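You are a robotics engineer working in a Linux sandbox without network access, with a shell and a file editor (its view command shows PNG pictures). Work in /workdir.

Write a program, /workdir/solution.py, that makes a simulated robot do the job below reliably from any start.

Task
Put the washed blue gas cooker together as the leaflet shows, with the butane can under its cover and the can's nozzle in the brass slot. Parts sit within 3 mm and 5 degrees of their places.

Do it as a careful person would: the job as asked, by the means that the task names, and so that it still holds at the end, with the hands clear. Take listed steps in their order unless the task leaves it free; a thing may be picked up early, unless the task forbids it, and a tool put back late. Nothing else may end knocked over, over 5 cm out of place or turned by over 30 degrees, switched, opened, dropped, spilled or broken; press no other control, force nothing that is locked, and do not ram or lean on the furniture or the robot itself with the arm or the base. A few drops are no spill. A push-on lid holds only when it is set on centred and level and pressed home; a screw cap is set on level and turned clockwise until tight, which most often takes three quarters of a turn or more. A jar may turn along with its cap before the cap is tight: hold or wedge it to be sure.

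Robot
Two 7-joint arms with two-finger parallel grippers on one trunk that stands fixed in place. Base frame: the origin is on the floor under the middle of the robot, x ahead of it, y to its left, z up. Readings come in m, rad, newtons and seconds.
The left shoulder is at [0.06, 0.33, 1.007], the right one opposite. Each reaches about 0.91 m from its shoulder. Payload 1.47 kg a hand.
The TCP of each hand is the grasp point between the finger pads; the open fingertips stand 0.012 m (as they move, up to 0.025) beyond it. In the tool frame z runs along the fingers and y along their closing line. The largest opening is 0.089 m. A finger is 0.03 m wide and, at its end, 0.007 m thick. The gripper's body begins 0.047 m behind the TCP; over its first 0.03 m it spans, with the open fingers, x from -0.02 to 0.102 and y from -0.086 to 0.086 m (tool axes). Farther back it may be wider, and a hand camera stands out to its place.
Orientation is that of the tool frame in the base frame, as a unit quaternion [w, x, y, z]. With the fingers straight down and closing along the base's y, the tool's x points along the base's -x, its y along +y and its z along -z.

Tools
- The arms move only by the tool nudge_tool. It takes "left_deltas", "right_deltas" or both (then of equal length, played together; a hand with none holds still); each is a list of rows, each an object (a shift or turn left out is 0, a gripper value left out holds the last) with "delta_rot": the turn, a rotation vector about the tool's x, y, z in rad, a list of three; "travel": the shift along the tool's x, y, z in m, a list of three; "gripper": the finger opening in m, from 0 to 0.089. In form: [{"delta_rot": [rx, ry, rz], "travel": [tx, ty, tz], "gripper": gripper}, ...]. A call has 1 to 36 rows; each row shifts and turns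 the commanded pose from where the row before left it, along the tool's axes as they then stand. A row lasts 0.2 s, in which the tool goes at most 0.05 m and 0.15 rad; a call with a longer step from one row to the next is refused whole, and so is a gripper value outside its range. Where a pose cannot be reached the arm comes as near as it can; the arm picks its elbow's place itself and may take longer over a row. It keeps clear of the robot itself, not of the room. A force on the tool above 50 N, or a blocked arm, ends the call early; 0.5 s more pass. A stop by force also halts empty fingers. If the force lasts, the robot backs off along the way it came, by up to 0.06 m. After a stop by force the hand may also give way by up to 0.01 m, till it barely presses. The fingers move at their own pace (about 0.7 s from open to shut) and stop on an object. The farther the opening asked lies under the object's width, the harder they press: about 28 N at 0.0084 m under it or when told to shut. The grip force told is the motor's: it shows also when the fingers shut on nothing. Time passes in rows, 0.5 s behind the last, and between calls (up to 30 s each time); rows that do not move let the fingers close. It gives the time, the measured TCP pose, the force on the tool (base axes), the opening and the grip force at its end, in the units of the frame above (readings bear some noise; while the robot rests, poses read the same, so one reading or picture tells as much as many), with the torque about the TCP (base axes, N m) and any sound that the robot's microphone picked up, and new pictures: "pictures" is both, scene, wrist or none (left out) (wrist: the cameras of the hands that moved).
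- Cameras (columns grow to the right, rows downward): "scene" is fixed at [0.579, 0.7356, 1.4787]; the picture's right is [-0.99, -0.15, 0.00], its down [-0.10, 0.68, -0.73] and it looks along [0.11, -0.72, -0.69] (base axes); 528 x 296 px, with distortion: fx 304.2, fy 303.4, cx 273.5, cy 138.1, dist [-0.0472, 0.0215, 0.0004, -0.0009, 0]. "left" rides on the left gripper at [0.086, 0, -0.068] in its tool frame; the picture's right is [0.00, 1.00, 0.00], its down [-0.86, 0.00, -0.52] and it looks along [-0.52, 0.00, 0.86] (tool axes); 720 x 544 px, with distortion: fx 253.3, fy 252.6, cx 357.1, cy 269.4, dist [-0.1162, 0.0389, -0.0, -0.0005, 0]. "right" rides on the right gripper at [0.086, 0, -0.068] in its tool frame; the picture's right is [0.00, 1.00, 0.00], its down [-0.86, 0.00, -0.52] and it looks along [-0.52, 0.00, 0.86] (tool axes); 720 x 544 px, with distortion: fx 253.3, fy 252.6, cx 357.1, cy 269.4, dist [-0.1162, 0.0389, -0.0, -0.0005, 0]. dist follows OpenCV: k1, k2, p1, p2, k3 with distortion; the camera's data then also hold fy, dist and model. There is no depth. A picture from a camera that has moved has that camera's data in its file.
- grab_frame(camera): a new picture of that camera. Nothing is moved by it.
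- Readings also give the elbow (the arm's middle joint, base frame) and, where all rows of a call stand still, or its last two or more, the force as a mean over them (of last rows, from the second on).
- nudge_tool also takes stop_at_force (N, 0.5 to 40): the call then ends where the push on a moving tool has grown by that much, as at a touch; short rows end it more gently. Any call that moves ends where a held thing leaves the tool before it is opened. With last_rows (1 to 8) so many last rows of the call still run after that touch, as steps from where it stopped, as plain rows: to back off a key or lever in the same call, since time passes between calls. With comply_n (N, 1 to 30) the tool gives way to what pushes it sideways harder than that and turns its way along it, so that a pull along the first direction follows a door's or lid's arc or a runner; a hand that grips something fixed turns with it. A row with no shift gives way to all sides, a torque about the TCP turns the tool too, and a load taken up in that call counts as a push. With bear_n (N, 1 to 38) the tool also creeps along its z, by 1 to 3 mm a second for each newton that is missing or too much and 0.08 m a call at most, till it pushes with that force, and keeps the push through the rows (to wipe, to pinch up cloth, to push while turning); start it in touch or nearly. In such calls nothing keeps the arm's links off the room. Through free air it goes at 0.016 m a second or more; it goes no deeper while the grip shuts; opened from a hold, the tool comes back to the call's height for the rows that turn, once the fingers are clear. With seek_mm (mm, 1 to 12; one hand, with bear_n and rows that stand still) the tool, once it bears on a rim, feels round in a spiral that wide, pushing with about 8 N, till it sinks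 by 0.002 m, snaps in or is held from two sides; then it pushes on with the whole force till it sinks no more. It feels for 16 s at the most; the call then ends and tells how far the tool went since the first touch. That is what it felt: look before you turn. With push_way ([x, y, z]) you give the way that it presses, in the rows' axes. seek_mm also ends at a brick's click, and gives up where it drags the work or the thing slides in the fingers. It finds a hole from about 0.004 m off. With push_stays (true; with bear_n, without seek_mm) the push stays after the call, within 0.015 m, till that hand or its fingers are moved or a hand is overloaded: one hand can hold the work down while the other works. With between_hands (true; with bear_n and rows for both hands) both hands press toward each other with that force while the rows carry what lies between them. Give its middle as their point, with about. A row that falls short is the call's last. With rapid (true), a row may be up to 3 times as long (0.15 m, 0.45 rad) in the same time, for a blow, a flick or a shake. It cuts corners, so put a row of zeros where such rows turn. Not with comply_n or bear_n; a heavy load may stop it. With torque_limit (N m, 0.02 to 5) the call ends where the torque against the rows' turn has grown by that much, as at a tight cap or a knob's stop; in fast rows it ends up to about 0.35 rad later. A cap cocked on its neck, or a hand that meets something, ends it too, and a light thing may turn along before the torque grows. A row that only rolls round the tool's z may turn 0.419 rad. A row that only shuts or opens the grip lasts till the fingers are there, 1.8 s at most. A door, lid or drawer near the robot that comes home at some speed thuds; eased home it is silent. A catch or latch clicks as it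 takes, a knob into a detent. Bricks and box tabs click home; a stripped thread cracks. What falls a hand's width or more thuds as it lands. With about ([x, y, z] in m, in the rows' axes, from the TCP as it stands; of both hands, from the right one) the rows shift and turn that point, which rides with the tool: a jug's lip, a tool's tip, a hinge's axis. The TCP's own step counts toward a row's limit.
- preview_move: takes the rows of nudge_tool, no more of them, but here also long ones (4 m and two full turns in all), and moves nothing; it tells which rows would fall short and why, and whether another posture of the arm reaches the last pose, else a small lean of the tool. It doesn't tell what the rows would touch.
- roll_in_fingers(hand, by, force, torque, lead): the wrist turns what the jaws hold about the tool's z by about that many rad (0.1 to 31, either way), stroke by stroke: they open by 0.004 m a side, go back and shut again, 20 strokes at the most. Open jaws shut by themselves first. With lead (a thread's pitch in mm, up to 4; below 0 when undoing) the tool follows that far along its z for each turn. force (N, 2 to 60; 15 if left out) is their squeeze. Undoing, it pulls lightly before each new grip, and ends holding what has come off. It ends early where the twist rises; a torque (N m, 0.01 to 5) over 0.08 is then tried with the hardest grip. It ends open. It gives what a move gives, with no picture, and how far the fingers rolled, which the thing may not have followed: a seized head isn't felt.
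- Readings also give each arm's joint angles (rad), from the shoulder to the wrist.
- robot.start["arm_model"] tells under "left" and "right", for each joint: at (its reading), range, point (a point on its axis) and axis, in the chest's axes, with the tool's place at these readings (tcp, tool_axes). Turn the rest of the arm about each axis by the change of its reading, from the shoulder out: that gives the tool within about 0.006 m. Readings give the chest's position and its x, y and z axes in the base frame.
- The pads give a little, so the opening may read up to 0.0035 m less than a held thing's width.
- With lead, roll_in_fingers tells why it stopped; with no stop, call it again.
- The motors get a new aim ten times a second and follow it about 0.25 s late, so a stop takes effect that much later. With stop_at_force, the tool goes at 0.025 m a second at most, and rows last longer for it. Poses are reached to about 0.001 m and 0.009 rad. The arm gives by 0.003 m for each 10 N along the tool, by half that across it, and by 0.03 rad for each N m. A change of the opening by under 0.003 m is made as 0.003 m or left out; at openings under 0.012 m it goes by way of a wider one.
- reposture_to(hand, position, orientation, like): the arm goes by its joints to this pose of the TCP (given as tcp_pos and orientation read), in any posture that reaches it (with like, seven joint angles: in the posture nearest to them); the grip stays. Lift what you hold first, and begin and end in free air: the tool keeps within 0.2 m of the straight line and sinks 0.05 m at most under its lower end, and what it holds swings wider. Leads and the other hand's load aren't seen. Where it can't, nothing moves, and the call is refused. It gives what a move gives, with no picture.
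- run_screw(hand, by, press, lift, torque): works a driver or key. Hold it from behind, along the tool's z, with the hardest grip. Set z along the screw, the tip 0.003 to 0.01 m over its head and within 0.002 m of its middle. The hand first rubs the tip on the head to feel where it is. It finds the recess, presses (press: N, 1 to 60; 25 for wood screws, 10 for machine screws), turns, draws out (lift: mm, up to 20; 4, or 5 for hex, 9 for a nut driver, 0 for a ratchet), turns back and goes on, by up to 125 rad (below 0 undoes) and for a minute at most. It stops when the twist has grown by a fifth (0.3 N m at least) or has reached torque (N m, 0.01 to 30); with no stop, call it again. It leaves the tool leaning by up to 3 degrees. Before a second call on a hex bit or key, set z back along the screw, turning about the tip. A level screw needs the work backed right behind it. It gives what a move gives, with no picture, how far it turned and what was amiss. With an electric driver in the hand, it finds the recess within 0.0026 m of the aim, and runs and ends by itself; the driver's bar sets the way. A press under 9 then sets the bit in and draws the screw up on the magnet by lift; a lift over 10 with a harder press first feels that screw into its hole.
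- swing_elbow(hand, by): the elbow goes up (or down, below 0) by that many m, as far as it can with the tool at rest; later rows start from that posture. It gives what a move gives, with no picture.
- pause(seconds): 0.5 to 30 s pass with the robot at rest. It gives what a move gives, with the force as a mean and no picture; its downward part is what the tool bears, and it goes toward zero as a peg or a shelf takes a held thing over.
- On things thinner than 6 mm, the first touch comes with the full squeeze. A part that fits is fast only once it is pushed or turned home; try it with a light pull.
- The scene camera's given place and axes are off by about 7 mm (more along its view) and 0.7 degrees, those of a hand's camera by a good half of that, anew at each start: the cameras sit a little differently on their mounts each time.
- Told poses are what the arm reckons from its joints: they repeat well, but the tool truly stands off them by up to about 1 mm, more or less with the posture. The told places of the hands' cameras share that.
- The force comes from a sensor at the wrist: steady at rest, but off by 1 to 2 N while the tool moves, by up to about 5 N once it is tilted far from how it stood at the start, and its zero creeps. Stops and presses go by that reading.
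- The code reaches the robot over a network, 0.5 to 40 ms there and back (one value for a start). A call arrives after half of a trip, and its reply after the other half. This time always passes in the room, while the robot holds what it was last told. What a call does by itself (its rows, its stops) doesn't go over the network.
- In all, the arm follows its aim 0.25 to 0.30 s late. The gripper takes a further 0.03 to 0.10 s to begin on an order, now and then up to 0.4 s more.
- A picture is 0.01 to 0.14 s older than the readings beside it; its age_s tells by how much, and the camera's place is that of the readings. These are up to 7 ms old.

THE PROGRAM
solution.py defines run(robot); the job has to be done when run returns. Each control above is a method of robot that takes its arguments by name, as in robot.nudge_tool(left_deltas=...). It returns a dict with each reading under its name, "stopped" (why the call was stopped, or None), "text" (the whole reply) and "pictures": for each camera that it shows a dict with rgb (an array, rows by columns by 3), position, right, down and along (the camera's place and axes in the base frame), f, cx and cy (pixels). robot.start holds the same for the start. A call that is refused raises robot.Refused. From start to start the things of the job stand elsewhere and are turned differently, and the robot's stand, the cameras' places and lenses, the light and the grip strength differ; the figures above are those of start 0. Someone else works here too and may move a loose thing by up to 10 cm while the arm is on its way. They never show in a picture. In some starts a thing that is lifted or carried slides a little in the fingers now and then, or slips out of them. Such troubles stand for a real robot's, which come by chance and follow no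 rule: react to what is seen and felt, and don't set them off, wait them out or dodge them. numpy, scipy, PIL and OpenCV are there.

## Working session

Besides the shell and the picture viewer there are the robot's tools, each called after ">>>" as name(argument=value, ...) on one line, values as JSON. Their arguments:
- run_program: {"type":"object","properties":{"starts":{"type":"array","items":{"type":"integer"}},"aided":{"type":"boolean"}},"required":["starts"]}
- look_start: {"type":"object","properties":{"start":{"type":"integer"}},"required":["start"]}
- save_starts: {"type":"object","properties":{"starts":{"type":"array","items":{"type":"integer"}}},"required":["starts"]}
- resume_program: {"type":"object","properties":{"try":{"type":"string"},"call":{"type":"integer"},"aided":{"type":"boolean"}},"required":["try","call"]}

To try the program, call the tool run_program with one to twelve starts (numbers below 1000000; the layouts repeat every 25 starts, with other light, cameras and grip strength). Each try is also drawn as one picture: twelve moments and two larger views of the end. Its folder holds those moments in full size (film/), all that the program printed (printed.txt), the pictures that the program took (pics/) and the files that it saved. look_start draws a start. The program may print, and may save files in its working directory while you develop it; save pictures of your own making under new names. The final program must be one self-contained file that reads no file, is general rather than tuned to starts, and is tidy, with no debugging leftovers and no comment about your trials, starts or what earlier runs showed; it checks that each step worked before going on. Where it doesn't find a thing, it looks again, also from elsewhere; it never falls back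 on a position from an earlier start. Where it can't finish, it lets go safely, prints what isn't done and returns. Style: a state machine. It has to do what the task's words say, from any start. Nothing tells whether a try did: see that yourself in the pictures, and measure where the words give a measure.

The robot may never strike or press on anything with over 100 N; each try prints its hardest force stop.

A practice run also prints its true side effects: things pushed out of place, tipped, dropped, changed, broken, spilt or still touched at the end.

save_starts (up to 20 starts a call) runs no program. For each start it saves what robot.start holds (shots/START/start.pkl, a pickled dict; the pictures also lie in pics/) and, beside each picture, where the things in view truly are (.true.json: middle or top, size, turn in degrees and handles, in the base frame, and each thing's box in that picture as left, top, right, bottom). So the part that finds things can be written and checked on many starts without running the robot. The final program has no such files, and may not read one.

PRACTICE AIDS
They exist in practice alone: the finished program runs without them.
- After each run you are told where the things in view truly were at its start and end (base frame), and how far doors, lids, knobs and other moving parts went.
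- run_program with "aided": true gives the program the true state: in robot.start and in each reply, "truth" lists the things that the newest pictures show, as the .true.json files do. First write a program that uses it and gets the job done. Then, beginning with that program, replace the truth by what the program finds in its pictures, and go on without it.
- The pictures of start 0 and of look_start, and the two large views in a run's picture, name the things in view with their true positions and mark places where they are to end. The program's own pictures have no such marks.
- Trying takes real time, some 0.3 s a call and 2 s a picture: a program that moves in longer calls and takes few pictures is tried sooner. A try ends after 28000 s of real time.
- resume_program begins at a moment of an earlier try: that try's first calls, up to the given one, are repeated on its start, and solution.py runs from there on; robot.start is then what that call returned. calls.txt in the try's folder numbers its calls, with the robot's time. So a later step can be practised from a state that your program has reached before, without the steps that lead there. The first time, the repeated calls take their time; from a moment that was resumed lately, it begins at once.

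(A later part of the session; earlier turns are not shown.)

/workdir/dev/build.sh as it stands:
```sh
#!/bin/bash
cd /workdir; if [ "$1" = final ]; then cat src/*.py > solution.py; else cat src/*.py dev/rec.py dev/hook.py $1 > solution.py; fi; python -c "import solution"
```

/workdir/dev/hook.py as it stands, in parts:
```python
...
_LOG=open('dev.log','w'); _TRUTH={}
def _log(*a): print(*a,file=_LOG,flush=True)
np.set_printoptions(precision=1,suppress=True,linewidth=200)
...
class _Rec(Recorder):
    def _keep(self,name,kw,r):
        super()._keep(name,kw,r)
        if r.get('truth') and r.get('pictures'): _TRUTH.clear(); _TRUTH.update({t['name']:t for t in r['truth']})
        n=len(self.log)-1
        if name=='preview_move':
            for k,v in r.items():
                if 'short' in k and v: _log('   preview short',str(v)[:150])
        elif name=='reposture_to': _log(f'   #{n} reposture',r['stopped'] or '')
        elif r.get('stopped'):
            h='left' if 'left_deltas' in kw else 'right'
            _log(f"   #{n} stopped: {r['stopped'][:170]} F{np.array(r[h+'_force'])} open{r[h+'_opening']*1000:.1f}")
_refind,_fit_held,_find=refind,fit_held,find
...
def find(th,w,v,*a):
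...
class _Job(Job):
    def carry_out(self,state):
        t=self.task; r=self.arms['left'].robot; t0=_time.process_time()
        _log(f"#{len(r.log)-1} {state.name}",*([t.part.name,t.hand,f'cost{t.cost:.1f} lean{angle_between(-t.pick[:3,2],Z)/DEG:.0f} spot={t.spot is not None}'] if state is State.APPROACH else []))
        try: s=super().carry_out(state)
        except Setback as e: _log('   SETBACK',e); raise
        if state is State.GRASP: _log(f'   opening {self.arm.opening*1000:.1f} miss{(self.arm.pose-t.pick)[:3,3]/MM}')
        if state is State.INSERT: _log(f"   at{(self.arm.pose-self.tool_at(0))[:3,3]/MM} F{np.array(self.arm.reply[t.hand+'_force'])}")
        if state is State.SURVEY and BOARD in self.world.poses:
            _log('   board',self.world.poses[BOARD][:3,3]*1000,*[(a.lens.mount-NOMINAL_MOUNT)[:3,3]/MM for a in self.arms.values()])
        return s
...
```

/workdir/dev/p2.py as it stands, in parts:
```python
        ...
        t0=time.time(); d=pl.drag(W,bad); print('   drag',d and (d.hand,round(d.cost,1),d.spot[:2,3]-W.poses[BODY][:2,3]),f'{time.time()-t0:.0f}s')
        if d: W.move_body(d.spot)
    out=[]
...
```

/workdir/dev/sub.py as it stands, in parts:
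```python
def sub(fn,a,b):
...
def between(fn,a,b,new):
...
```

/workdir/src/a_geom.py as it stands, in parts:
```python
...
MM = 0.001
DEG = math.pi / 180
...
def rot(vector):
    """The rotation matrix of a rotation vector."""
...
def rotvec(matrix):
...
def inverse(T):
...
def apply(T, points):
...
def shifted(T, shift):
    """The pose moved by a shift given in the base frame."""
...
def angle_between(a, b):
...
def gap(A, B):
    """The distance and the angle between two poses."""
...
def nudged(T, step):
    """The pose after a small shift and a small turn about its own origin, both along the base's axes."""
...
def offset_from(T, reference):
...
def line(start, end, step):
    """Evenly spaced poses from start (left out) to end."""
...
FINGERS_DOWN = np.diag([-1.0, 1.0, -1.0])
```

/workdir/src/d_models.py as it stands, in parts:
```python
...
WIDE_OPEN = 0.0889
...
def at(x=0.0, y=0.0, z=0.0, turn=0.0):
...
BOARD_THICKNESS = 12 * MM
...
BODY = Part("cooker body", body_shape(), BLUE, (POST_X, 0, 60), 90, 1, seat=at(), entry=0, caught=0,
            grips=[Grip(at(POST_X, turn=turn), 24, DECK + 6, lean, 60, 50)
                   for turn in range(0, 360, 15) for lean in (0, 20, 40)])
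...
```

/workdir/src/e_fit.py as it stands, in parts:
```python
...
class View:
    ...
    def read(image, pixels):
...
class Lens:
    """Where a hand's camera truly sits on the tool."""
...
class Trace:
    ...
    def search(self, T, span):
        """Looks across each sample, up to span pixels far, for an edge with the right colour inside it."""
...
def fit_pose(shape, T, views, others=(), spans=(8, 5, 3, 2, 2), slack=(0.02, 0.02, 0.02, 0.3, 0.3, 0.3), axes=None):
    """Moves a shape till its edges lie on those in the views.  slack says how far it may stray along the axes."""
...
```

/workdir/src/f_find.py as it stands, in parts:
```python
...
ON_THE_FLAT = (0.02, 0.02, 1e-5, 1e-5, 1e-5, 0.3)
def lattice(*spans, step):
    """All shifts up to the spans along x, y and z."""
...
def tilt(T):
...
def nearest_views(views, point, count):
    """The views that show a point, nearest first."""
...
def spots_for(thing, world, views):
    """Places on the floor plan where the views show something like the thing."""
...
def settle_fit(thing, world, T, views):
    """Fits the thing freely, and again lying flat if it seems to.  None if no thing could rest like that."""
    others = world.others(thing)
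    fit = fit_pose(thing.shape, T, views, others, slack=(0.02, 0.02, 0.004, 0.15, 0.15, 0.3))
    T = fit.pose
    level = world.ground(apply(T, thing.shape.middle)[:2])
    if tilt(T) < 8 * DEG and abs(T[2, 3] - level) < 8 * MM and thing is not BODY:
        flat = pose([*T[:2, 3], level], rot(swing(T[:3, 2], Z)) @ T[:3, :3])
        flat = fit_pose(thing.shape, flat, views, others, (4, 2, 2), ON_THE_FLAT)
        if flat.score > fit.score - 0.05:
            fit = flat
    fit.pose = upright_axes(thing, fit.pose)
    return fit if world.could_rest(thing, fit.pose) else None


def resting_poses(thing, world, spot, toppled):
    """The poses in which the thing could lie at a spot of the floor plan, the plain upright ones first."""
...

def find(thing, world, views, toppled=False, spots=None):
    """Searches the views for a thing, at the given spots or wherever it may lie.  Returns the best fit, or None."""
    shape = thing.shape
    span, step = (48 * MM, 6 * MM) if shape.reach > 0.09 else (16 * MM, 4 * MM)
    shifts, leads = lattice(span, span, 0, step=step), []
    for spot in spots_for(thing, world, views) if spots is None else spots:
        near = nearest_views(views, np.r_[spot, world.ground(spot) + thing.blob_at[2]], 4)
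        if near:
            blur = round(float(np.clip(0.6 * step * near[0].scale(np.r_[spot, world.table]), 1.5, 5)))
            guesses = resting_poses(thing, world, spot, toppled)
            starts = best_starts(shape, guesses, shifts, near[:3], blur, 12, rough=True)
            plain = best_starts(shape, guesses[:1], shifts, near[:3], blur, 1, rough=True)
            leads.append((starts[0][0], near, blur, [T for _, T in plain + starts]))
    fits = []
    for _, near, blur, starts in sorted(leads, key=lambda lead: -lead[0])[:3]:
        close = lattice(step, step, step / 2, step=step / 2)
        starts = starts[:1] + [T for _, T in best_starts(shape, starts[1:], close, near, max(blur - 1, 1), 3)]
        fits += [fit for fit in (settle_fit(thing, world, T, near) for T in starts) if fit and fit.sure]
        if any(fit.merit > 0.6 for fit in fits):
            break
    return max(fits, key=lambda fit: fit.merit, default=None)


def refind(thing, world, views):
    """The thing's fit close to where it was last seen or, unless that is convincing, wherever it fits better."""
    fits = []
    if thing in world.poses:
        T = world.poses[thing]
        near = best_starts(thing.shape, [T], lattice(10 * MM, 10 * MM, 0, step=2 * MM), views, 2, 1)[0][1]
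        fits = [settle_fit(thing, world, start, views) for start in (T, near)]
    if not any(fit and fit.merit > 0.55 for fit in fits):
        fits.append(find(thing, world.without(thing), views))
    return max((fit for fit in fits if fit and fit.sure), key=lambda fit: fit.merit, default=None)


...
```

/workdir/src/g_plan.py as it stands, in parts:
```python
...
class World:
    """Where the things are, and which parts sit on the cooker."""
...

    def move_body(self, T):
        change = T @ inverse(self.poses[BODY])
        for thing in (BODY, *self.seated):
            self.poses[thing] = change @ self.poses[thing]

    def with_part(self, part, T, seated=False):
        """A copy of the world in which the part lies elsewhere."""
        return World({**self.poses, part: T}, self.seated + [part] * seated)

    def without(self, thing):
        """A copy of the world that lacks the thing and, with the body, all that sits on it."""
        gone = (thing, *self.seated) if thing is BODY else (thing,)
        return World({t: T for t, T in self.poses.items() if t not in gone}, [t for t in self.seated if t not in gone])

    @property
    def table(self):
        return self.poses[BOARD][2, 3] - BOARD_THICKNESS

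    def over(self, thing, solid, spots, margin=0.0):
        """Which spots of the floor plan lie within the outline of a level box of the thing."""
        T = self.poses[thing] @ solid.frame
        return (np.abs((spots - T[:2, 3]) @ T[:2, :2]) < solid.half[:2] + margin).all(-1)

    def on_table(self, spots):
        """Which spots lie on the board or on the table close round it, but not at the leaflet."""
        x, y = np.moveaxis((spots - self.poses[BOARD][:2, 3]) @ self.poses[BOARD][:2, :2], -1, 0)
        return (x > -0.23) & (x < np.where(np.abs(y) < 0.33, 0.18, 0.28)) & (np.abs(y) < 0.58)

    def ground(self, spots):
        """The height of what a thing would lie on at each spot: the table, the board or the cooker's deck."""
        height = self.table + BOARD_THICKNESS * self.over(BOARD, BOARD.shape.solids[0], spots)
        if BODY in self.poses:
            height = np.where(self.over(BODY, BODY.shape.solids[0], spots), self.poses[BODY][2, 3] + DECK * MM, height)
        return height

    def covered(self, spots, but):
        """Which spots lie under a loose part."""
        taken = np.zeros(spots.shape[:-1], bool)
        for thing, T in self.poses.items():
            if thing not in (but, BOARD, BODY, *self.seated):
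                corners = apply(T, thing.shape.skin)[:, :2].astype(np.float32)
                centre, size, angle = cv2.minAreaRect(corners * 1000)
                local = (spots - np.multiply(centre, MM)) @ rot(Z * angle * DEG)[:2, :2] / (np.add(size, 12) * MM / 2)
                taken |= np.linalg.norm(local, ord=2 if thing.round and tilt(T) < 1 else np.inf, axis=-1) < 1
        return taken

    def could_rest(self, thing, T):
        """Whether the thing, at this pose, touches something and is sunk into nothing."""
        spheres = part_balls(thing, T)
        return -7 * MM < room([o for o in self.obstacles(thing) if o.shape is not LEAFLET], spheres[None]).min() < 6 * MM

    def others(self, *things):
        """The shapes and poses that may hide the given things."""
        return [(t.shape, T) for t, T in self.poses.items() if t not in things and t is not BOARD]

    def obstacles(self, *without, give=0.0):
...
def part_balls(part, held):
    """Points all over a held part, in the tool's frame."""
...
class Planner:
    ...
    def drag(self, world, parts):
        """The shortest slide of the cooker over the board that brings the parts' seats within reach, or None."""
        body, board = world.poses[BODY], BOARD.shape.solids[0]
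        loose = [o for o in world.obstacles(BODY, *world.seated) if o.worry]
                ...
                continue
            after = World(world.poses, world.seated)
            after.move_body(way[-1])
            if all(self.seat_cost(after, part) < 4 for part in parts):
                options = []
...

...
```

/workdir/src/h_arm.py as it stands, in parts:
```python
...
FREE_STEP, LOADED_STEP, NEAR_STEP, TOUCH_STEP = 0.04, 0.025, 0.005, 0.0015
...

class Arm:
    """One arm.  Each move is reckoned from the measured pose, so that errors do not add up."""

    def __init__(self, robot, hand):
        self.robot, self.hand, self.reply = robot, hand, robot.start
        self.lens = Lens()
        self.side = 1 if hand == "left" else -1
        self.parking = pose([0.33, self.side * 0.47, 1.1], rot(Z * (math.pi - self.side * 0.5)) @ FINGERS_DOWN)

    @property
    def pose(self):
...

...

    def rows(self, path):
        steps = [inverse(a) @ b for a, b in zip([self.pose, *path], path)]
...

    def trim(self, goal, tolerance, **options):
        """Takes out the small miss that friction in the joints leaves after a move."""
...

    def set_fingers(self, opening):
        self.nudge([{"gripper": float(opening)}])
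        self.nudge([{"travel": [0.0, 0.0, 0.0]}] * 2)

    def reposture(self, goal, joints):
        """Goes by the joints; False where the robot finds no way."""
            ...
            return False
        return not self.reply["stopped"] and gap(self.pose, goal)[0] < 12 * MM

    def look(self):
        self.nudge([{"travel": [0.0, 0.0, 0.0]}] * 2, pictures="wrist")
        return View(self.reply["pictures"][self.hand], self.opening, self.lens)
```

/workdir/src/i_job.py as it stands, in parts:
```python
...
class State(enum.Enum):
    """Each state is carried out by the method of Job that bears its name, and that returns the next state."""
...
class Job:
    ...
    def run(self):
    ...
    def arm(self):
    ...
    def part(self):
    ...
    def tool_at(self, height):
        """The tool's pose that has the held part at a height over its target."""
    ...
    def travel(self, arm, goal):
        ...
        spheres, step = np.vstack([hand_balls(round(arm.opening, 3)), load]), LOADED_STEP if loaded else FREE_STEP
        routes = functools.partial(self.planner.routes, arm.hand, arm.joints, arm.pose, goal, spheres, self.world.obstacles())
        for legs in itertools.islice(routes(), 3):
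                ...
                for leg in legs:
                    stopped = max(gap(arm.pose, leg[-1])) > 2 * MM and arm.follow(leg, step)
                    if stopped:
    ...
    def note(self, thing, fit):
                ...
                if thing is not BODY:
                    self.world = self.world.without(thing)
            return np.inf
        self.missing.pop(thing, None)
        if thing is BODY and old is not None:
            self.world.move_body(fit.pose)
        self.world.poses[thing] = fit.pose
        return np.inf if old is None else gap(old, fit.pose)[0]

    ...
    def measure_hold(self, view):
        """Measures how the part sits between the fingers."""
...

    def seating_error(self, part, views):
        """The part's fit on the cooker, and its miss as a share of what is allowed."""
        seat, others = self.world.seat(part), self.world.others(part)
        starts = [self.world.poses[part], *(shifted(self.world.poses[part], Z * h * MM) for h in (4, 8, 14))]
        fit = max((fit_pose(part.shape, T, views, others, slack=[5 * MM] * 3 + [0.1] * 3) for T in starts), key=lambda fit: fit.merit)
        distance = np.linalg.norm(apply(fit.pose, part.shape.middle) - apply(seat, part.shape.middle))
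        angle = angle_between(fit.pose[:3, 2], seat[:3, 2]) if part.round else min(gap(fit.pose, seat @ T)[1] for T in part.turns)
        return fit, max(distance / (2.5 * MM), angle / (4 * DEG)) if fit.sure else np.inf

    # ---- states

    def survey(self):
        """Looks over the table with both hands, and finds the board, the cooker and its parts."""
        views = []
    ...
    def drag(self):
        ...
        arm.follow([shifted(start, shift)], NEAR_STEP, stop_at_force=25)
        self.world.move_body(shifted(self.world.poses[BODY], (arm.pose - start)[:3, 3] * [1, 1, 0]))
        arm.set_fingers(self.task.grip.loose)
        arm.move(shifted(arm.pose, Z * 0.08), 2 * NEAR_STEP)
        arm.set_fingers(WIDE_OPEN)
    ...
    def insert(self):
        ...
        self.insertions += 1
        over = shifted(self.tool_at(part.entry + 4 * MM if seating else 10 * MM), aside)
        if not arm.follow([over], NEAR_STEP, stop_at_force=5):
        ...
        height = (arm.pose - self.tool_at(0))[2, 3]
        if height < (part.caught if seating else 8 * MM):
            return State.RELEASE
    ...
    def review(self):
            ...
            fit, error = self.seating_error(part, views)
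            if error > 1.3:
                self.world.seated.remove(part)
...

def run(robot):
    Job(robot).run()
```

```bash
cd /workdir && cat > /tmp/e.py <<'EOF'
exec(open('dev/sub.py').read())
# arm: keep an estimate of the commanded pose
between('src/h_arm.py','class Arm:','    @property\n    def pose','''class Arm:
    """One arm.  Its moves are relative, so it keeps an estimate of the pose that the motors aim at."""

    def __init__(self, robot, hand):
        self.robot, self.hand, self.reply = robot, hand, robot.start
        self.aim, self.lens = self.pose, Lens()
        self.side = 1 if hand == "left" else -1
        self.parking = pose([0.33, self.side * 0.47, 1.1], rot(Z * (math.pi - self.side * 0.5)) @ FINGERS_DOWN)

''')
between('src/h_arm.py','    def rows','    def move','''    @property
    def force(self):
        return np.array(self.reply[self.hand + "_force"])

    def rows(self, path):
        steps = [inverse(a) @ b for a, b in zip([self.aim, *path], path)]
        return [{"travel": step[:3, 3].tolist(), "delta_rot": rotvec(step[:3, :3]).tolist()} for step in steps]

    def nudge(self, rows, goal, **options):
        """Plays rows that lead to the goal.  Returns why the arm did not get there, or None."""
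        self.reply = self.robot.nudge_tool(**{self.hand + "_deltas": rows}, **options)
        distance, angle = gap(self.pose, goal)
        stopped = self.reply["stopped"] or ("the arm fell short" if distance > 12 * MM or angle > 4 * DEG else None)
        self.aim = self.pose if stopped or distance > 2.5 * MM else nudged(goal, 0.25 * offset_from(self.pose, goal))
        return stopped

    def rest(self, **options):
        self.nudge([{"travel": [0.0, 0.0, 0.0]}] * 2, self.aim, **options)

    def can_follow(self, path):
        rows = self.rows(path[::-math.ceil(len(path) / 36)][::-1])
        return not self.robot.preview_move(**{self.hand + "_deltas": rows}).get(self.hand + " hand would fall short")

    def follow(self, corners, step, **options):
        """Moves along straight lines through the poses.  Returns why the arm stopped early, or None."""
        path = [T for a, b in zip([self.aim, *corners], corners) for T in line(a, b, step)]
        for k in range(0, len(path), 36):
            piece = path[k:k + 36]
            stopped = self.nudge(self.rows(piece), piece[-1], **options)
            if stopped:
                return stopped
        return None

''')
between('src/h_arm.py','    def trim','    def reposture','''    def set_fingers(self, opening):
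        self.nudge([{"gripper": float(opening)}], self.aim)
        self.rest()

''')
sub('src/h_arm.py','''        return not self.reply["stopped"] and gap(self.pose, goal)[0] < 12 * MM
''','''        self.aim = self.pose
        return not self.reply["stopped"] and gap(self.pose, goal)[0] < 12 * MM
''')
sub('src/h_arm.py','''self.nudge([{"travel": [0.0, 0.0, 0.0]}] * 2, pictures="wrist")''','''self.rest(pictures="wrist")''')
# world
between('src/g_plan.py','    def move_body','    def without','''    def with_part(self, part, T, seated=False):
        """A copy of the world in which the part lies elsewhere.  The body takes along what sits on it."""
        riders = {rider: T @ rider.seat for rider in self.seated if part is BODY}
        return World({**self.poses, **riders, part: T}, self.seated + [part] * seated)

''')
sub('src/g_plan.py','''            after = World(world.poses, world.seated)
            after.move_body(way[-1])
''','''            after = world.with_part(BODY, way[-1])
''')
sub('src/g_plan.py','''        spheres = part_balls(thing, T)
''','''        if thing is BODY:
            return abs(T[2, 3] - self.table - BOARD_THICKNESS) < 9 * MM and tilt(T) < 6 * DEG
        spheres = part_balls(thing, T)
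''')
sub('src/f_find.py','    others = world.others(thing)\n    fit = fit_pose(thing.shape, T, views, others, slack=(0.02','    others = world.with_part(thing, T).others(thing)\n    fit = fit_pose(thing.shape, T, views, others, slack=(0.02')
sub('src/f_find.py','''    shifts, leads = lattice(span, span, 0, step=step), []
    for spot in spots_for(thing, world, views) if spots is None else spots:
        near = nearest_views(views, np.r_[spot, world.ground(spot) + thing.blob_at[2]], 4)
''','''    shifts, leads, rest = lattice(span, span, 0, step=step), [], world.without(thing)
    known = world.poses.get(BODY) if thing is BODY else None
    spots = spots_for(thing, rest, views)
    if known is not None:
        spots += list(apply(known, thing.blob_at)[:2] + lattice(0.08, 0.08, 0, step=0.08)[:, :2])
    for spot in spots:
        near = nearest_views(views, np.r_[spot, rest.ground(spot) + thing.blob_at[2]], 4) or views[-1:] * (known is not None)
''')
sub('src/f_find.py','''            guesses = resting_poses(thing, world, spot, toppled)
''','''            guesses = [T for T in resting_poses(thing, rest, spot, toppled) if known is None or gap(T, known)[1] < 50 * DEG]
''')
sub('src/f_find.py','''def find(thing, world, views, toppled=False, spots=None):
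    """Searches the views for a thing, at the given spots or wherever it may lie.  Returns the best fit, or None."""''','''def find(thing, world, views, toppled=False):
    """Searches the views for a thing; a body seen before has not turned far.  Returns the best fit, or None."""''')
sub('src/f_find.py','fits.append(find(thing, world.without(thing), views))','fits.append(find(thing, world, views))')
J='src/i_job.py'
sub(J,'''        if thing is BODY and old is not None:
            self.world.move_body(fit.pose)
        self.world.poses[thing] = fit.pose
''','''        self.world = self.world.with_part(thing, fit.pose)
''')
sub(J,'''            world = self.world.without(thing)
            fits = [find(thing, world, views''','''            fits = [find(thing, self.world, views''')
sub(J,'''self.world.move_body(shifted(self.world.poses[BODY], (arm.pose - start)[:3, 3] * [1, 1, 0]))''','''self.world = self.world.with_part(BODY, shifted(self.world.poses[BODY], (arm.pose - start)[:3, 3] * [1, 1, 0]))''')
between(J,'    def seating_error','    # ---- states','''    def seating_error(self, part, views):
        """The part's fit on the cooker, and its miss as a share of what is allowed."""
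        seat, others, T = self.world.seat(part), self.world.others(part), self.world.poses[part]
        free = max((fit_pose(part.shape, shifted(T, Z * h * MM), views, others, slack=[5 * MM] * 3 + [0.1] * 3)
                    for h in (0, 5, 12)), key=lambda fit: fit.merit)
        level = min(seat @ part.turns, key=lambda turned: gap(turned, T)[1])
        fit = fit_pose(part.shape, level, views, others, slack=ON_THE_FLAT, axes=self.world.poses[BODY][:3, :3])
        fit = fit if fit.score > free.score - 0.08 else free
        distance = np.linalg.norm(apply(fit.pose, part.shape.middle) - apply(seat, part.shape.middle))
        angle = angle_between(fit.pose[:3, 2], seat[:3, 2]) if part.round else gap(fit.pose, level)[1]
        return fit, max(distance / (2.7 * MM), angle / (4 * DEG)) if fit.merit > 0.25 else np.inf

''')
between(J,'        over = shifted(self.tool_at','        if height <','''        arm.follow([shifted(self.tool_at(part.entry + 4 * MM if seating else 10 * MM), aside)], NEAR_STEP, stop_at_force=5)
        arm.rest()
        free, height = arm.force, np.inf
        for force in (3.5, 4, 5, 6):
            before = height
            arm.follow([shifted(self.tool_at(-5 * MM), aside)], TOUCH_STEP, stop_at_force=force)
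            height = (arm.pose - self.tool_at(0))[2, 3]
            if height < 2.5 * MM or force > 4 and height > before - 0.5 * MM:
                break
            aside = ((arm.pose - self.tool_at(0))[:3, 3] + np.clip(arm.force - free, -1, 1) * 0.8 * MM) * [1, 1, 0]
            arm.follow([shifted(self.tool_at(height + MM), aside)], TOUCH_STEP)
''')
sub(J,'''            if error > 1.3:''','''            if error > 1.6:''')
s=open(J).read().replace('shifted(arm.pose, ','shifted(arm.aim, ').replace('arm.joints, arm.pose, goal','arm.joints, arm.aim, goal').replace('max(gap(arm.pose, leg[-1]))','max(gap(arm.aim, leg[-1]))'); open(J,'w').write(s)
sub(J,'''        arm.follow([shifted(arm.aim, Z * 0.04)], NEAR_STEP, stop_at_force=15)
        if self.held is not None:
            self.measure_hold(self.look(arm))
            return State.CARRY
        arm.set_fingers(WIDE_OPEN)
''','''        arm.rest()
        arm.follow([shifted(arm.aim, Z * 0.03)], NEAR_STEP, stop_at_force=15)
        if self.held is not None:
            self.measure_hold(self.look(arm))
            return State.CARRY
        arm.set_fingers(WIDE_OPEN)
''')
sub('dev/hook.py',"def run(robot):\n    robot=_Rec(robot)","import builtins\ndef print(*a,**k):\n    builtins.print(*a,file=_LOG,flush=True)\n    if not k and str(a[0])[:8] in('Not done','The cook','CRASH'): builtins.print(*a)\ndef run(robot):\n    robot=_Rec(robot)")
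sub('dev/hook.py',"def _log(*a): print(*a,file=_LOG,flush=True)","def _log(*a): builtins.print(*a,file=_LOG,flush=True)")
sub('dev/hook.py',"""_log(f"   #{n} stopped: {r['stopped'][:170]} F""","""_log(f"   #{n} {'SLIP' if 'left the tool' in r['stopped'] else 'touch' if 'as was asked' in r['stopped'] else r['stopped'][:170]} z{r[h+'_tcp_pos'][2]*1000:.1f} F""")
sub('dev/hook.py',"_log('   SETBACK',e); raise","raise")
sub('dev/hook.py',"elif name=='reposture_to': _log(","elif name=='reposture_to' and n>16: _log(")
sub('dev/p2.py','if d: W.move_body(d.spot)','if d: W=W.with_part(BODY,d.spot)')
EOF
python /tmp/e.py; dev/build.sh
```

```text
(no output)
```

>>> run_program(starts=[26,27,28,29,30,31], aided=true)

```text
start 26: the program ran to its end; ended at 225 s after 108 calls; force stops 0; side effects: none; picture: runs/012_start26/film.png
truly, at the start (base frame, m): blue cooker body middle [0.739, 0.117, 0.793], turned 2.0 degrees; round drip pan middle [0.785, 0.325, 0.76], turned -90.0 degrees; black pan support middle [0.754, -0.119, 0.78], turned -81.0 degrees; silver burner cup middle [0.53, 0.398, 0.761], turned -80.0 degrees; brass flame ring middle [0.71, 0.511, 0.76], turned 140.0 degrees; black burner cap middle [0.594, 0.546, 0.75], turned 154.0 degrees; green butane can middle [0.584, -0.117, 0.82], turned 101.0 degrees; blue can cover middle [0.721, -0.316, 0.794], turned 162.0 degrees; yellow prep board middle [0.71, 0.09, 0.746], turned -90.0 degrees
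truly, at the end (base frame, m): blue cooker body middle [0.672, 0.118, 0.793], turned 0.0 degrees; round drip pan middle [0.631, 0.127, 0.826], turned -83.0 degrees; black pan support middle [0.754, -0.119, 0.78], turned -81.0 degrees; silver burner cup middle [0.53, 0.398, 0.761], turned -80.0 degrees; brass flame ring middle [0.71, 0.511, 0.76], turned 140.0 degrees; black burner cap middle [0.594, 0.547, 0.75], turned 154.0 degrees; green butane can middle [0.584, -0.117, 0.82], turned 101.0 degrees; yellow prep board middle [0.71, 0.09, 0.746], turned -90.0 degrees; gas cooker leaflet middle [0.994, 0.201, 0.873], turned -92.0 degrees
Not done: silver cup, brass ring, black cap, pan support, butane can, can cover

start 27: the program ran to its end; ended at 455 s after 252 calls; force stops 0; side effects: none; picture: runs/012_start27/film.png
truly, at the start (base frame, m): blue cooker body middle [0.552, -0.058, 0.793], turned -6.0 degrees; round drip pan middle [0.662, 0.179, 0.76], turned -77.0 degrees; black pan support middle [0.68, -0.295, 0.78], turned -90.0 degrees; silver burner cup middle [0.451, 0.155, 0.764], turned -57.0 degrees; brass flame ring middle [0.603, 0.335, 0.76], turned -176.0 degrees; black burner cap middle [0.513, 0.245, 0.759], turned -57.0 degrees; green butane can middle [0.507, -0.305, 0.82], turned 13.0 degrees; blue can cover middle [0.603, -0.465, 0.794], turned 3.0 degrees; yellow prep board middle [0.61, -0.06, 0.746], turned -90.0 degrees
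truly, at the end (base frame, m): blue cooker body middle [0.553, -0.057, 0.793], turned -6.0 degrees; round drip pan middle [0.513, -0.044, 0.826], turned -82.0 degrees; black pan support middle [0.511, -0.044, 0.849], turned -6.0 degrees; silver burner cup middle [0.512, -0.044, 0.833], turned -57.0 degrees; brass flame ring middle [0.512, -0.044, 0.847], turned -178.0 degrees; black burner cap middle [0.512, -0.044, 0.857], turned -54.0 degrees; green butane can middle [0.64, -0.063, 0.81], turned 174.0 degrees; blue can cover middle [0.642, -0.059, 0.82], turned -6.0 degrees
The cooker is put together.

start 28: the program ran to its end; ended at 479 s after 251 calls; force stops 0; side effects: none; picture: runs/012_start28/film.png
truly, at the start (base frame, m): blue cooker body middle [0.593, -0.021, 0.793], turned -91.0 degrees; round drip pan middle [0.68, 0.213, 0.76], turned -91.0 degrees; black pan support middle [0.67, -0.257, 0.78], turned -91.0 degrees; silver burner cup middle [0.449, 0.167, 0.764], turned 79.0 degrees; brass flame ring middle [0.533, 0.317, 0.76], turned 89.0 degrees; black burner cap middle [0.524, 0.431, 0.754], turned -127.0 degrees; green butane can middle [0.452, -0.246, 0.82], turned 77.0 degrees; blue can cover middle [0.578, -0.391, 0.794], turned -91.0 degrees; yellow prep board middle [0.602, -0.021, 0.746], turned -91.0 degrees
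truly, at the end (base frame, m): blue cooker body middle [0.593, -0.021, 0.793], turned -91.0 degrees; round drip pan middle [0.603, 0.021, 0.826], turned -92.0 degrees; black pan support middle [0.603, 0.021, 0.849], turned 179.0 degrees; silver burner cup middle [0.603, 0.021, 0.833], turned 78.0 degrees; brass flame ring middle [0.603, 0.021, 0.847], turned 96.0 degrees; black burner cap middle [0.603, 0.021, 0.857], turned -123.0 degrees; blue can cover middle [0.6, -0.11, 0.82], turned -91.0 degrees
The cooker is put together.

start 29: the program ran to its end; ended at 735 s after 388 calls; force stops 0; side effects: none; picture: runs/012_start29/film.png
truly, at the start (base frame, m): blue cooker body middle [0.679, 0.008, 0.793], turned 88.0 degrees; round drip pan middle [0.785, 0.225, 0.76], turned -90.0 degrees; black pan support middle [0.78, -0.245, 0.78], turned -90.0 degrees; silver burner cup middle [0.553, 0.358, 0.764], turned -176.0 degrees; brass flame ring middle [0.661, 0.264, 0.76], turned -87.0 degrees; black burner cap middle [0.653, 0.383, 0.759], turned 30.0 degrees; green butane can middle [0.665, -0.187, 0.82], turned 12.0 degrees; blue can cover middle [0.69, -0.42, 0.794], turned 150.0 degrees
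truly, at the end (base frame, m): blue cooker body middle [0.679, 0.008, 0.793], turned 88.0 degrees; round drip pan middle [0.668, -0.035, 0.826], turned -87.0 degrees; black pan support middle [0.67, -0.035, 0.849], turned -92.0 degrees; silver burner cup middle [0.668, -0.034, 0.833], turned -95.0 degrees; brass flame ring middle [0.668, -0.034, 0.847], turned 9.0 degrees; black burner cap middle [0.668, -0.034, 0.857], turned 118.0 degrees; green butane can middle [0.676, 0.095, 0.81], turned 88.0 degrees; blue can cover middle [0.69, -0.42, 0.794], turned 150.0 degrees
Not done: butane can, can cover

start 30: the program ran to its end; ended at 673 s after 383 calls; force stops 0; side effects: none; picture: runs/012_start30/film.png
truly, at the start (base frame, m): blue cooker body middle [0.651, -0.11, 0.793], turned -90.0 degrees; round drip pan middle [0.735, 0.125, 0.76], turned -90.0 degrees; black pan support middle [0.742, -0.343, 0.78], turned 81.0 degrees; silver burner cup middle [0.503, -0.081, 0.764], turned 83.0 degrees; brass flame ring middle [0.538, 0.154, 0.76], turned -102.0 degrees; black burner cap middle [0.719, 0.27, 0.759], turned -65.0 degrees; green butane can middle [0.503, -0.165, 0.82], turned -9.0 degrees; blue can cover middle [0.567, -0.46, 0.794], turned -142.0 degrees; yellow prep board middle [0.66, -0.11, 0.746], turned -90.0 degrees
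truly, at the end (base frame, m): blue cooker body middle [0.651, -0.11, 0.793], turned -90.0 degrees; round drip pan middle [0.66, -0.067, 0.826], turned -105.0 degrees; black pan support middle [0.66, -0.068, 0.849], turned 90.0 degrees; silver burner cup middle [0.66, -0.068, 0.833], turned 90.0 degrees; brass flame ring middle [0.66, -0.067, 0.847], turned -100.0 degrees; black burner cap middle [0.661, -0.067, 0.857], turned 26.0 degrees; green butane can middle [0.655, -0.197, 0.81], turned -90.0 degrees; blue can cover middle [0.66, -0.197, 0.82], turned 90.0 degrees
The cooker is put together.

start 31: the program ran to its end; ended at 553 s after 321 calls; force stops 0; side effects: none; picture: runs/012_start31/film.png
truly, at the start (base frame, m): blue cooker body middle [0.675, 0.03, 0.793], turned 1.0 degrees; round drip pan middle [0.768, 0.287, 0.76], turned -91.0 degrees; black pan support middle [0.754, -0.183, 0.78], turned -91.0 degrees; silver burner cup middle [0.555, 0.247, 0.764], turned 84.0 degrees; brass flame ring middle [0.653, 0.348, 0.76], turned 75.0 degrees; black burner cap middle [0.607, 0.44, 0.759], turned -16.0 degrees; green butane can middle [0.579, -0.175, 0.82], turned 146.0 degrees; blue can cover middle [0.758, -0.352, 0.794], turned -109.0 degrees; yellow prep board middle [0.688, 0.053, 0.746], turned -91.0 degrees
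truly, at the end (base frame, m): blue cooker body middle [0.664, 0.028, 0.793], turned 0.0 degrees; round drip pan middle [0.622, 0.036, 0.826], turned -86.0 degrees; black pan support middle [0.624, 0.037, 0.849], turned -90.0 degrees; silver burner cup middle [0.622, 0.037, 0.833], turned 80.0 degrees; brass flame ring middle [0.623, 0.037, 0.847], turned 82.0 degrees; black burner cap middle [0.623, 0.036, 0.857], turned -17.0 degrees; blue can cover middle [0.753, 0.036, 0.82], turned 180.0 degrees
The cooker is put together.
```

```bash
cd /workdir; cat > dev/brief.py <<'EOF'
import sys,re
# the unusual lines of dev logs
for d in sys.argv[1:]:
    print('==',d); L=open(d+'/dev.log').read().split('\n'); part=''; st=''; seen={}
    for i,l in enumerate(L):
        m=re.match(r'#(\d+) ([A-Z_]+)(.*)',l)
        if m:
            st=m[2]; n=m[1]
            if st=='APPROACH': part=m[3].split(' cost')[0]
            if st in('SEARCH','DRAG','PUT_ASIDE','GIVE_UP','HAND_OVER') or st=='APPROACH' and ('True' in l or seen.get(part[:9])): print(l[:150])
            if st=='APPROACH': seen[part[:9]]=1
            if st=='INSERT':
                t=[]
                for k in L[i+1:]:
                    if k[:1]=='#': break
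                    t.append(k)
                if len(t)>2: print(f'  #{n} insert{part}',[re.search(r'z([\d.]+)',x)[1] for x in t[:-1] if ' z' in x],t[-1])
            continue
        bad=False
        e=re.search(r'err\[([^\]]*)\]',l)
        if e and max(abs(float(x)) for x in e[1].split())>3.2: bad=True
        e=re.search(r'(moved|change)\[([^\]]*)\]',l)
        if e and max(abs(float(x)) for x in e[2].split())>4: bad=True
        e=re.search(r' m(0\.\d+)',l)
        if e and float(e[1])<0.42: bad=True
        e=re.search(r' e([\d.]+|inf) ',l)
        if e and float(e[1])>0.85: bad=True
        if 'None' in l or 'SLIP' in l or 'short' in l or 'reposture' in l or 'Error' in l or 'File' in l or 'stopped in' in l and 'Setback' not in l or 'Setback' in l and 'left the tool' not in l and 'not in the hand' not in l or 'touch' in l and st!='INSERT' or st=='SEARCH' and 'True' in l: bad=True
        if st=='RECOVER' and 'held' in l and ' m0.0' in l or st=='RECOVER' and 'SLIP' in l: bad=False
        if bad: print(f'  #{n} {st[:5]}{part[:9]}:',l.strip()[:150])
EOF
python dev/brief.py runs/012_*
```

```text
== runs/012_start26
  #15 SURVE: #17 reposture
  #15 SURVE: #19 reposture
  #15 SURVE: #21 reposture
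  #15 SURVE: #23 reposture
  #15 SURVE: #24 reposture
  #15 SURVE: #26 reposture
  #15 SURVE: #28 reposture
  #15 SURVE: #30 reposture
  #30 SURVE: #31 reposture
  #30 SURVE: #32 reposture
  #30 SURVE: #34 reposture
  #30 SURVE: #36 reposture
  #30 SURVE: #38 reposture
  #30 SURVE: #39 reposture
  #30 SURVE: #41 reposture
  #30 SURVE: #43 reposture
  #30 SURVE: #45 reposture
  #30 SURVE: find silver cup () m0.47 s520 at[870.4 334.5 751. ] err[350.6 -64.3  -3.7] yaw0.0 tilt58.6/59
#45 APPROACH cooker body left cost0.0 lean0 spot=True
#54 DRAG
  #78 insert drip pan left ['859.9', '859.1', '846.1']    at[-0.1  0.4  0.3] F[ 0.1 -0.1  0.3]
#91 APPROACH cooker body left cost0.6 lean0 spot=True
#101 DRAG
#108 GIVE_UP
== runs/012_start27
  #123 INSPE black ca: seating black cap e0.93 m0.74 s72 off[-1.6  0.3  0. ] err[-1.4 -0.7 -0.5] yaw0.0 tilt5.5/2
  #181 INSPE butane c: seating butane can e1.30 m0.79 s155 off[-0.3  0.7  3.4] err[1.2 0.6 3.2] yaw0.0 tilt94.0/92
  #207 insert can cover right ['920.3', '920.4', '918.9', '918.7']    at[ 0.2 -0.2 69.8] F[-0.3  0.1 -2. ]
  #219 insert can cover right ['918.7', '918.9', '918.2', '917.0']    at[-0.2  0.6 71.6] F[-0.1  0.  -1.9]
== runs/012_start28
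  #45 GRASP silver c: Setback in GRASP: the silver cup was not grasped
#58 SEARCH
  #58 SEARC silver c: find silver cup (True,) m0.84 s477 at[520.8 205.8 751.8] err[-0.2 -0.2 -0.2] yaw0.0 tilt0.0/0
#70 APPROACH silver cup left cost0.1 lean0 spot=False
  #89 insert silver cup left ['859.0', '847.9']    at[-0.4 -1.6  0.2] F[-0.8 -1.6  0.5]
  #99 INSPE silver c: seating silver cup e0.19 m0.36 s142 off[-0.5  0.1 -0. ] err[ 0.2  1.  -0.4] yaw0.0 tilt0.0/0
  #114 ALIGN brass ri: held m0.39 s110 change[-0.1  0.  -0.1][-0.  -0.4 -0. ] err[ 0.8 -0.4 -1.8] yaw0.0 tilt0.3/1
  #116 insert brass ring left ['868.1', '864.0']    at[ 0.9 -1.7 -0.3] F[-0.5 -1.3  0.1]
  #126 INSPE brass ri: seating brass ring e0.18 m0.29 s114 off[-0.5 -0.1 -0. ] err[ 0.2  1.  -0.5] yaw0.0 tilt0.2/0
  #239 REVIE can cove: seating black cap e1.01 m0.78 s142 off[-0.4  0.7  2.6] err[0.6 1.  0. ] yaw0.0 tilt2.0/0
== runs/012_start29
  #78 CARRY brass ri: held m0.30 s99 change[ 1.1 -0.1 -1.3][ 0.1  0.6 -0. ] err[-0.6  0.5  0.1] yaw0.0 tilt1.0/1
  #82 ALIGN brass ri: held m0.30 s99 change[ 1.2 -0.1 -1.3][ 0.2  0.3 -0. ] err[-0.8  0.5  0.6] yaw0.0 tilt0.8/1
  #92 INSPE brass ri: seating brass ring e0.42 m0.30 s112 off[-0.1  1.1  0. ] err[-1.9 -0.  -0.1] yaw0.0 tilt0.2/0
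  #110 insert black cap left ['878.2', '877.9']    at[ 1.1 -0.3  2.2] F[-0.7  0.5  0.8]
  #162 LIFT butane c: held m0.33 s174 change[ 1.5 -0.1  0.9][-0.1  0.9 -0.3] err[-2.2 -0.2 26.1] yaw0.0 tilt0.9/0
  #164 CARRY butane c: held m0.51 s178 change[-17.6  -0.    4.1][-0.   0.3 -0.1] err[ 6.1 -0.   1.5] yaw0.0 tilt89.5/90
  #169 ALIGN butane c: held m0.58 s178 change[-2.9  0.1  0.8][-0.1 -0.7 -0.3] err[ 3.4  0.9 -0. ] yaw0.0 tilt91.1/91
  #169 ALIGN butane c: find cooker body () m0.36 s136 at[666.    7.8 749.8] err[-4.   0.7 -1.9] yaw1.9 tilt1.3/0
  #169 ALIGN butane c: refind cooker body m0.46 s144 moved[-1.5 -0.7  4.9] err[-1.4  0.   4.5] yaw0.8 tilt2.5/0
  #171 ALIGN butane c: find cooker body () m0.36 s138 at[665.7   8.  749.3] err[-5.4  0.4 -2.2] yaw1.7 tilt1.7/0
  #171 ALIGN butane c: refind cooker body m0.47 s135 moved[ 0.1 -0.4  2.3] err[-0.7 -0.3  6.7] yaw0.9 tilt3.4/0
  #173 ALIGN butane c: find cooker body () m0.43 s139 at[664.7   8.9 749.3] err[-6.4  1.2 -2.1] yaw1.0 tilt1.7/0
  #173 ALIGN butane c: refind cooker body m0.47 s136 moved[-0.5  0.2 -0.2] err[-1.2 -0.   6.4] yaw1.0 tilt3.4/0
  #175 insert butane can left ['854.0', '852.6', '852.8']    at[-4.5  1.3 49.8] F[-0.5  0.2 -1.4]
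  #183 ALIGN butane c: find cooker body () m0.42 s140 at[664.6   8.7 748.2] err[-7.   1.  -3.2] yaw0.8 tilt2.3/0
  #183 ALIGN butane c: refind cooker body m0.46 s136 moved[ 0.1 -0.2  1.5] err[-0.8 -0.1  7.8] yaw0.9 tilt3.8/0
  #185 insert butane can left ['852.6', '852.0', '852.9']    at[-4.8  0.  49.8] F[ 0.   0.2 -1.4]
  #193 ALIGN butane c: find cooker body () m0.43 s140 at[664.3   8.6 748.8] err[-7.   0.9 -2.6] yaw0.8 tilt2.0/0
  #193 ALIGN butane c: refind cooker body m0.47 s134 moved[-0.3 -0.2 -0.7] err[-1.2 -0.3  7.1] yaw0.9 tilt3.7/0
  #195 insert butane can left ['852.0', '851.5', '833.4', '833.1']    at[-2.   1.  49.1] F[-0.2  0.  -1.6]
  #205 ALIGN butane c: find cooker body () m0.45 s140 at[664.    8.8 749.3] err[-7.   1.2 -2.2] yaw0.8 tilt1.6/0
  #205 ALIGN butane c: refind cooker body m0.46 s135 moved[0.1 0.3 0.9] err[-0.8 -0.2  8. ] yaw0.9 tilt4.0/0
  #207 insert butane can left ['844.8', '838.8', '833.6', '833.4']    at[ 0.9 -0.2  7.5] F[-1.2  0.7  0.2]
  #216 RELEA butane c: Setback in RELEASE: the arm fell short
#223 SEARCH
  #223 SEARC butane c: find butane can (False,) None
  #223 SEARC butane c: find butane can (True,) None
  #223 SEARC butane c: find butane can (False,) None
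  #223 SEARC butane c: find butane can (True,) None
  #223 SEARC butane c: find butane can (False,) None
  #223 SEARC butane c: find butane can (True,) None
#277 SEARCH
  #277 SEARC butane c: find butane can (False,) None
  #277 SEARC butane c: find butane can (True,) None
  #277 SEARC butane c: find butane can (False,) None
  #277 SEARC butane c: find butane can (True,) None
  #277 SEARC butane c: find butane can (False,) None
  #277 SEARC butane c: find butane can (True,) None
#332 SEARCH
  #332 SEARC butane c: find butane can (False,) None
  #332 SEARC butane c: find butane can (True,) None
  #332 SEARC butane c: find butane can (False,) None
  #332 SEARC butane c: find butane can (True,) None
  #332 SEARC butane c: find butane can (False,) None
  #332 SEARC butane c: find butane can (True,) None
#388 GIVE_UP
== runs/012_start30
  #95 INSPE brass ri: seating brass ring e1.41 m0.52 s112 off[ 0.3 -0.1  2.4] err[-0.1 -0.3  0.4] yaw0.0 tilt5.6/6
  #95 INSPE brass ri: seating brass ring e1.48 m0.57 s348 off[0.6 0.1 3.1] err[ 0.2 -0.5  0.9] yaw0.0 tilt5.7/6
#102 APPROACH brass ring right cost0.8 lean6 spot=False
  #102 APPRO brass ri: find brass ring () None
  #132 GRASP black ca: Setback in GRASP: the black cap was not grasped
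#145 SEARCH
  #145 SEARC black ca: find black cap (True,) m0.79 s216 at[655.2 290.2 751.6] err[ 0.2  1.2 -0.4] yaw0.0 tilt0.0/0
#154 APPROACH black cap left cost0.5 lean15 spot=False
  #165 CARRY black ca: refind cooker body m0.65 s132 moved[-0.2 -2.8 -1.4] err[-1.5 -3.8 -0.7] yaw0.1 tilt1.9/0
  #170 insert black cap left ['883.6', '883.5', '883.5']    at[-0.7 -0.4 17.2] F[-0.4 -0.1 -1.1]
  #180 insert black cap left ['883.5', '883.6', '883.5']    at[-0.9  0.4 17.1] F[ 0.3 -0.1 -1.4]
  #190 insert black cap left ['883.7', '883.7', '883.4']    at[-0.4 -0.6 17.1] F[-0.5 -0.2 -1.2]
  #200 insert black cap left ['883.6', '883.5', '883.6']    at[ 1.4  1.3 16.5] F[-0.2 -0.3 -1.5]
  #210 insert black cap left ['883.7', '883.6', '883.7']    at[-1.4  0.1 16.8] F[-0.5 -0.6 -1. ]
  #220 insert black cap left ['883.4', '883.2', '883.5']    at[ 0.8 -0.9 17. ] F[-0.3 -0.5 -1.1]
  #230 insert black cap left ['883.4', '883.4', '883.6']    at[-0.1  2.7 17.3] F[-0.2 -0.2 -1.2]
#238 PUT_ASIDE
#252 APPROACH black cap left cost0.5 lean15 spot=False
  #268 insert black cap left ['878.1', '878.1', '878.3']    at[-0.1  0.   3.5] F[-0.4 -0.2  0.6]
  #339 INSPE butane c: seating butane can e1.77 m0.79 s136 off[-0.5  1.8  4.4] err[ 1.5 -1.   4. ] yaw0.0 tilt91.9/90
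  #363 insert can cover right ['915.9', '871.9']    at[ 0.3 -0.6  0.5] F[-0.4 -0.2 -1.4]
  #374 REVIE can cove: seating black cap e0.88 m0.73 s143 off[0.1 1.  2.1] err[-0.1 -1.   0.6] yaw0.0 tilt3.5/0
== runs/012_start31
  #0 SURVE: find can cover () m0.79 s113 at[ 757.8 -355.5  752. ] err[-0.2 -3.5 -0. ] yaw-0.0 tilt0.0/0
#15 APPROACH cooker body right cost0.0 lean0 spot=True
#25 DRAG
  #51 insert drip pan left ['860.7', '846.8']    at[-1.   1.   0.3] F[0.1 0.  0. ]
  #79 insert silver cup left ['860.4', '860.0', '859.6']    at[-1.1  0.1 24.1] F[ 0.6 -0.1 -0.9]
  #89 insert silver cup left ['859.9', '849.2']    at[-1.3  0.4  0.3] F[ 0.2 -0.2  0.2]
  #111 CARRY brass ri: held m0.32 s109 change[ 0.3  0.1 -0.5][0.4 0.2 0. ] err[-0.4 -1.7 -0.1] yaw0.0 tilt0.6/0
  #114 ALIGN brass ri: held m0.29 s110 change[-0.   0.1 -0.2][ 0.5 -0.4  0. ] err[-0.5 -2.3 -0.5] yaw0.0 tilt0.5/1
  #116 insert brass ring left ['868.4', '868.1', '864.3']    at[-0.5  0.2 -0.3] F[ 0.3  0.1 -0.3]
  #128 INSPE brass ri: seating brass ring e0.26 m0.29 s114 off[0.6 0.4 0. ] err[-0.1 -1.4  0.5] yaw0.0 tilt0.3/0
#184 APPROACH butane can left cost1.7 lean90 spot=True
#212 APPROACH butane can left cost1.8 lean33 spot=False
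  #232 insert butane can left ['829.8', '823.3']    at[-0.7  1.1  1.5] F[ 0.6  0.9 -2.3]
  #257 CARRY can cove: find cooker body () m0.53 s44 at[663.5   8.2 749.9] err[  1.2 -29.   -1.9] yaw-0.4 tilt2.5/0
  #257 CARRY can cove: refind cooker body m0.53 s44 moved[ -1.6 -27.6  -1.8] err[  1.2 -29.   -1.9] yaw-0.4 tilt2.5/0
  #262 CARRY can cove: find cooker body () m0.43 s58 at[664.7  62.5 752.1] err[ 0.8 25.7  0.4] yaw-0.4 tilt0.3/0
  #262 CARRY can cove: refind cooker body m0.47 s38 moved[ 0. -0.  0.] err[  1.3 -30.1  -2.2] yaw-0.4 tilt3.1/0
  #265 ALIGN can cove: find cooker body () m0.47 s35 at[664.3  53.6 749.3] err[ 0.3 16.5 -2.4] yaw-0.3 tilt0.1/0
  #265 ALIGN can cove: refind cooker body m0.49 s30 moved[-0.3  0.   0. ] err[  0.9 -30.1  -2.2] yaw-0.2 tilt3.1/0
  #267 insert can cover right ['931.3', '931.6', '931.7']    at[-0.4  0.2 69.8] F[ 0.4  0.5 -1.6]
  #275 ALIGN can cove: find cooker body () m0.49 s35 at[661.4 -27.6 752.7] err[ -1.9 -65.3   0.8] yaw-2.4 tilt1.8/0
  #275 ALIGN can cove: refind cooker body m0.49 s35 moved[ -1.8 -35.8   2.8] err[ -1.9 -65.3   0.8] yaw-2.4 tilt1.8/0
  #277 CARRY can cove: refind cooker body m0.68 s53 moved[ 2.6 64.  -1.4] err[ 1.2 -1.1 -0.6] yaw-0.3 tilt1.8/0
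  #281 CARRY can cove: find cooker body () m0.46 s45 at[664.2   8.8 752.4] err[  0.3 -28.8   0.6] yaw-0.2 tilt0.8/0
  #284 ALIGN can cove: find cooker body () m0.53 s35 at[664.6  47.  755.2] err[ 0.1 10.4  3.6] yaw-0.2 tilt0.9/0
  #286 insert can cover right ['918.6', '919.5', '919.5']    at[-0.1  0.6 69. ] F[ 0.6  0.8 -1.4]
  #294 ALIGN can cove: find cooker body () m0.46 s29 at[664.5  60.3 749.3] err[ 0.6 23.4 -2.4] yaw-0.2 tilt0.2/0
  #296 insert can cover right ['877.1', '875.4', '875.7']    at[-0.8 -1.4  3.4] F[0.5 0.4 0.6]
```

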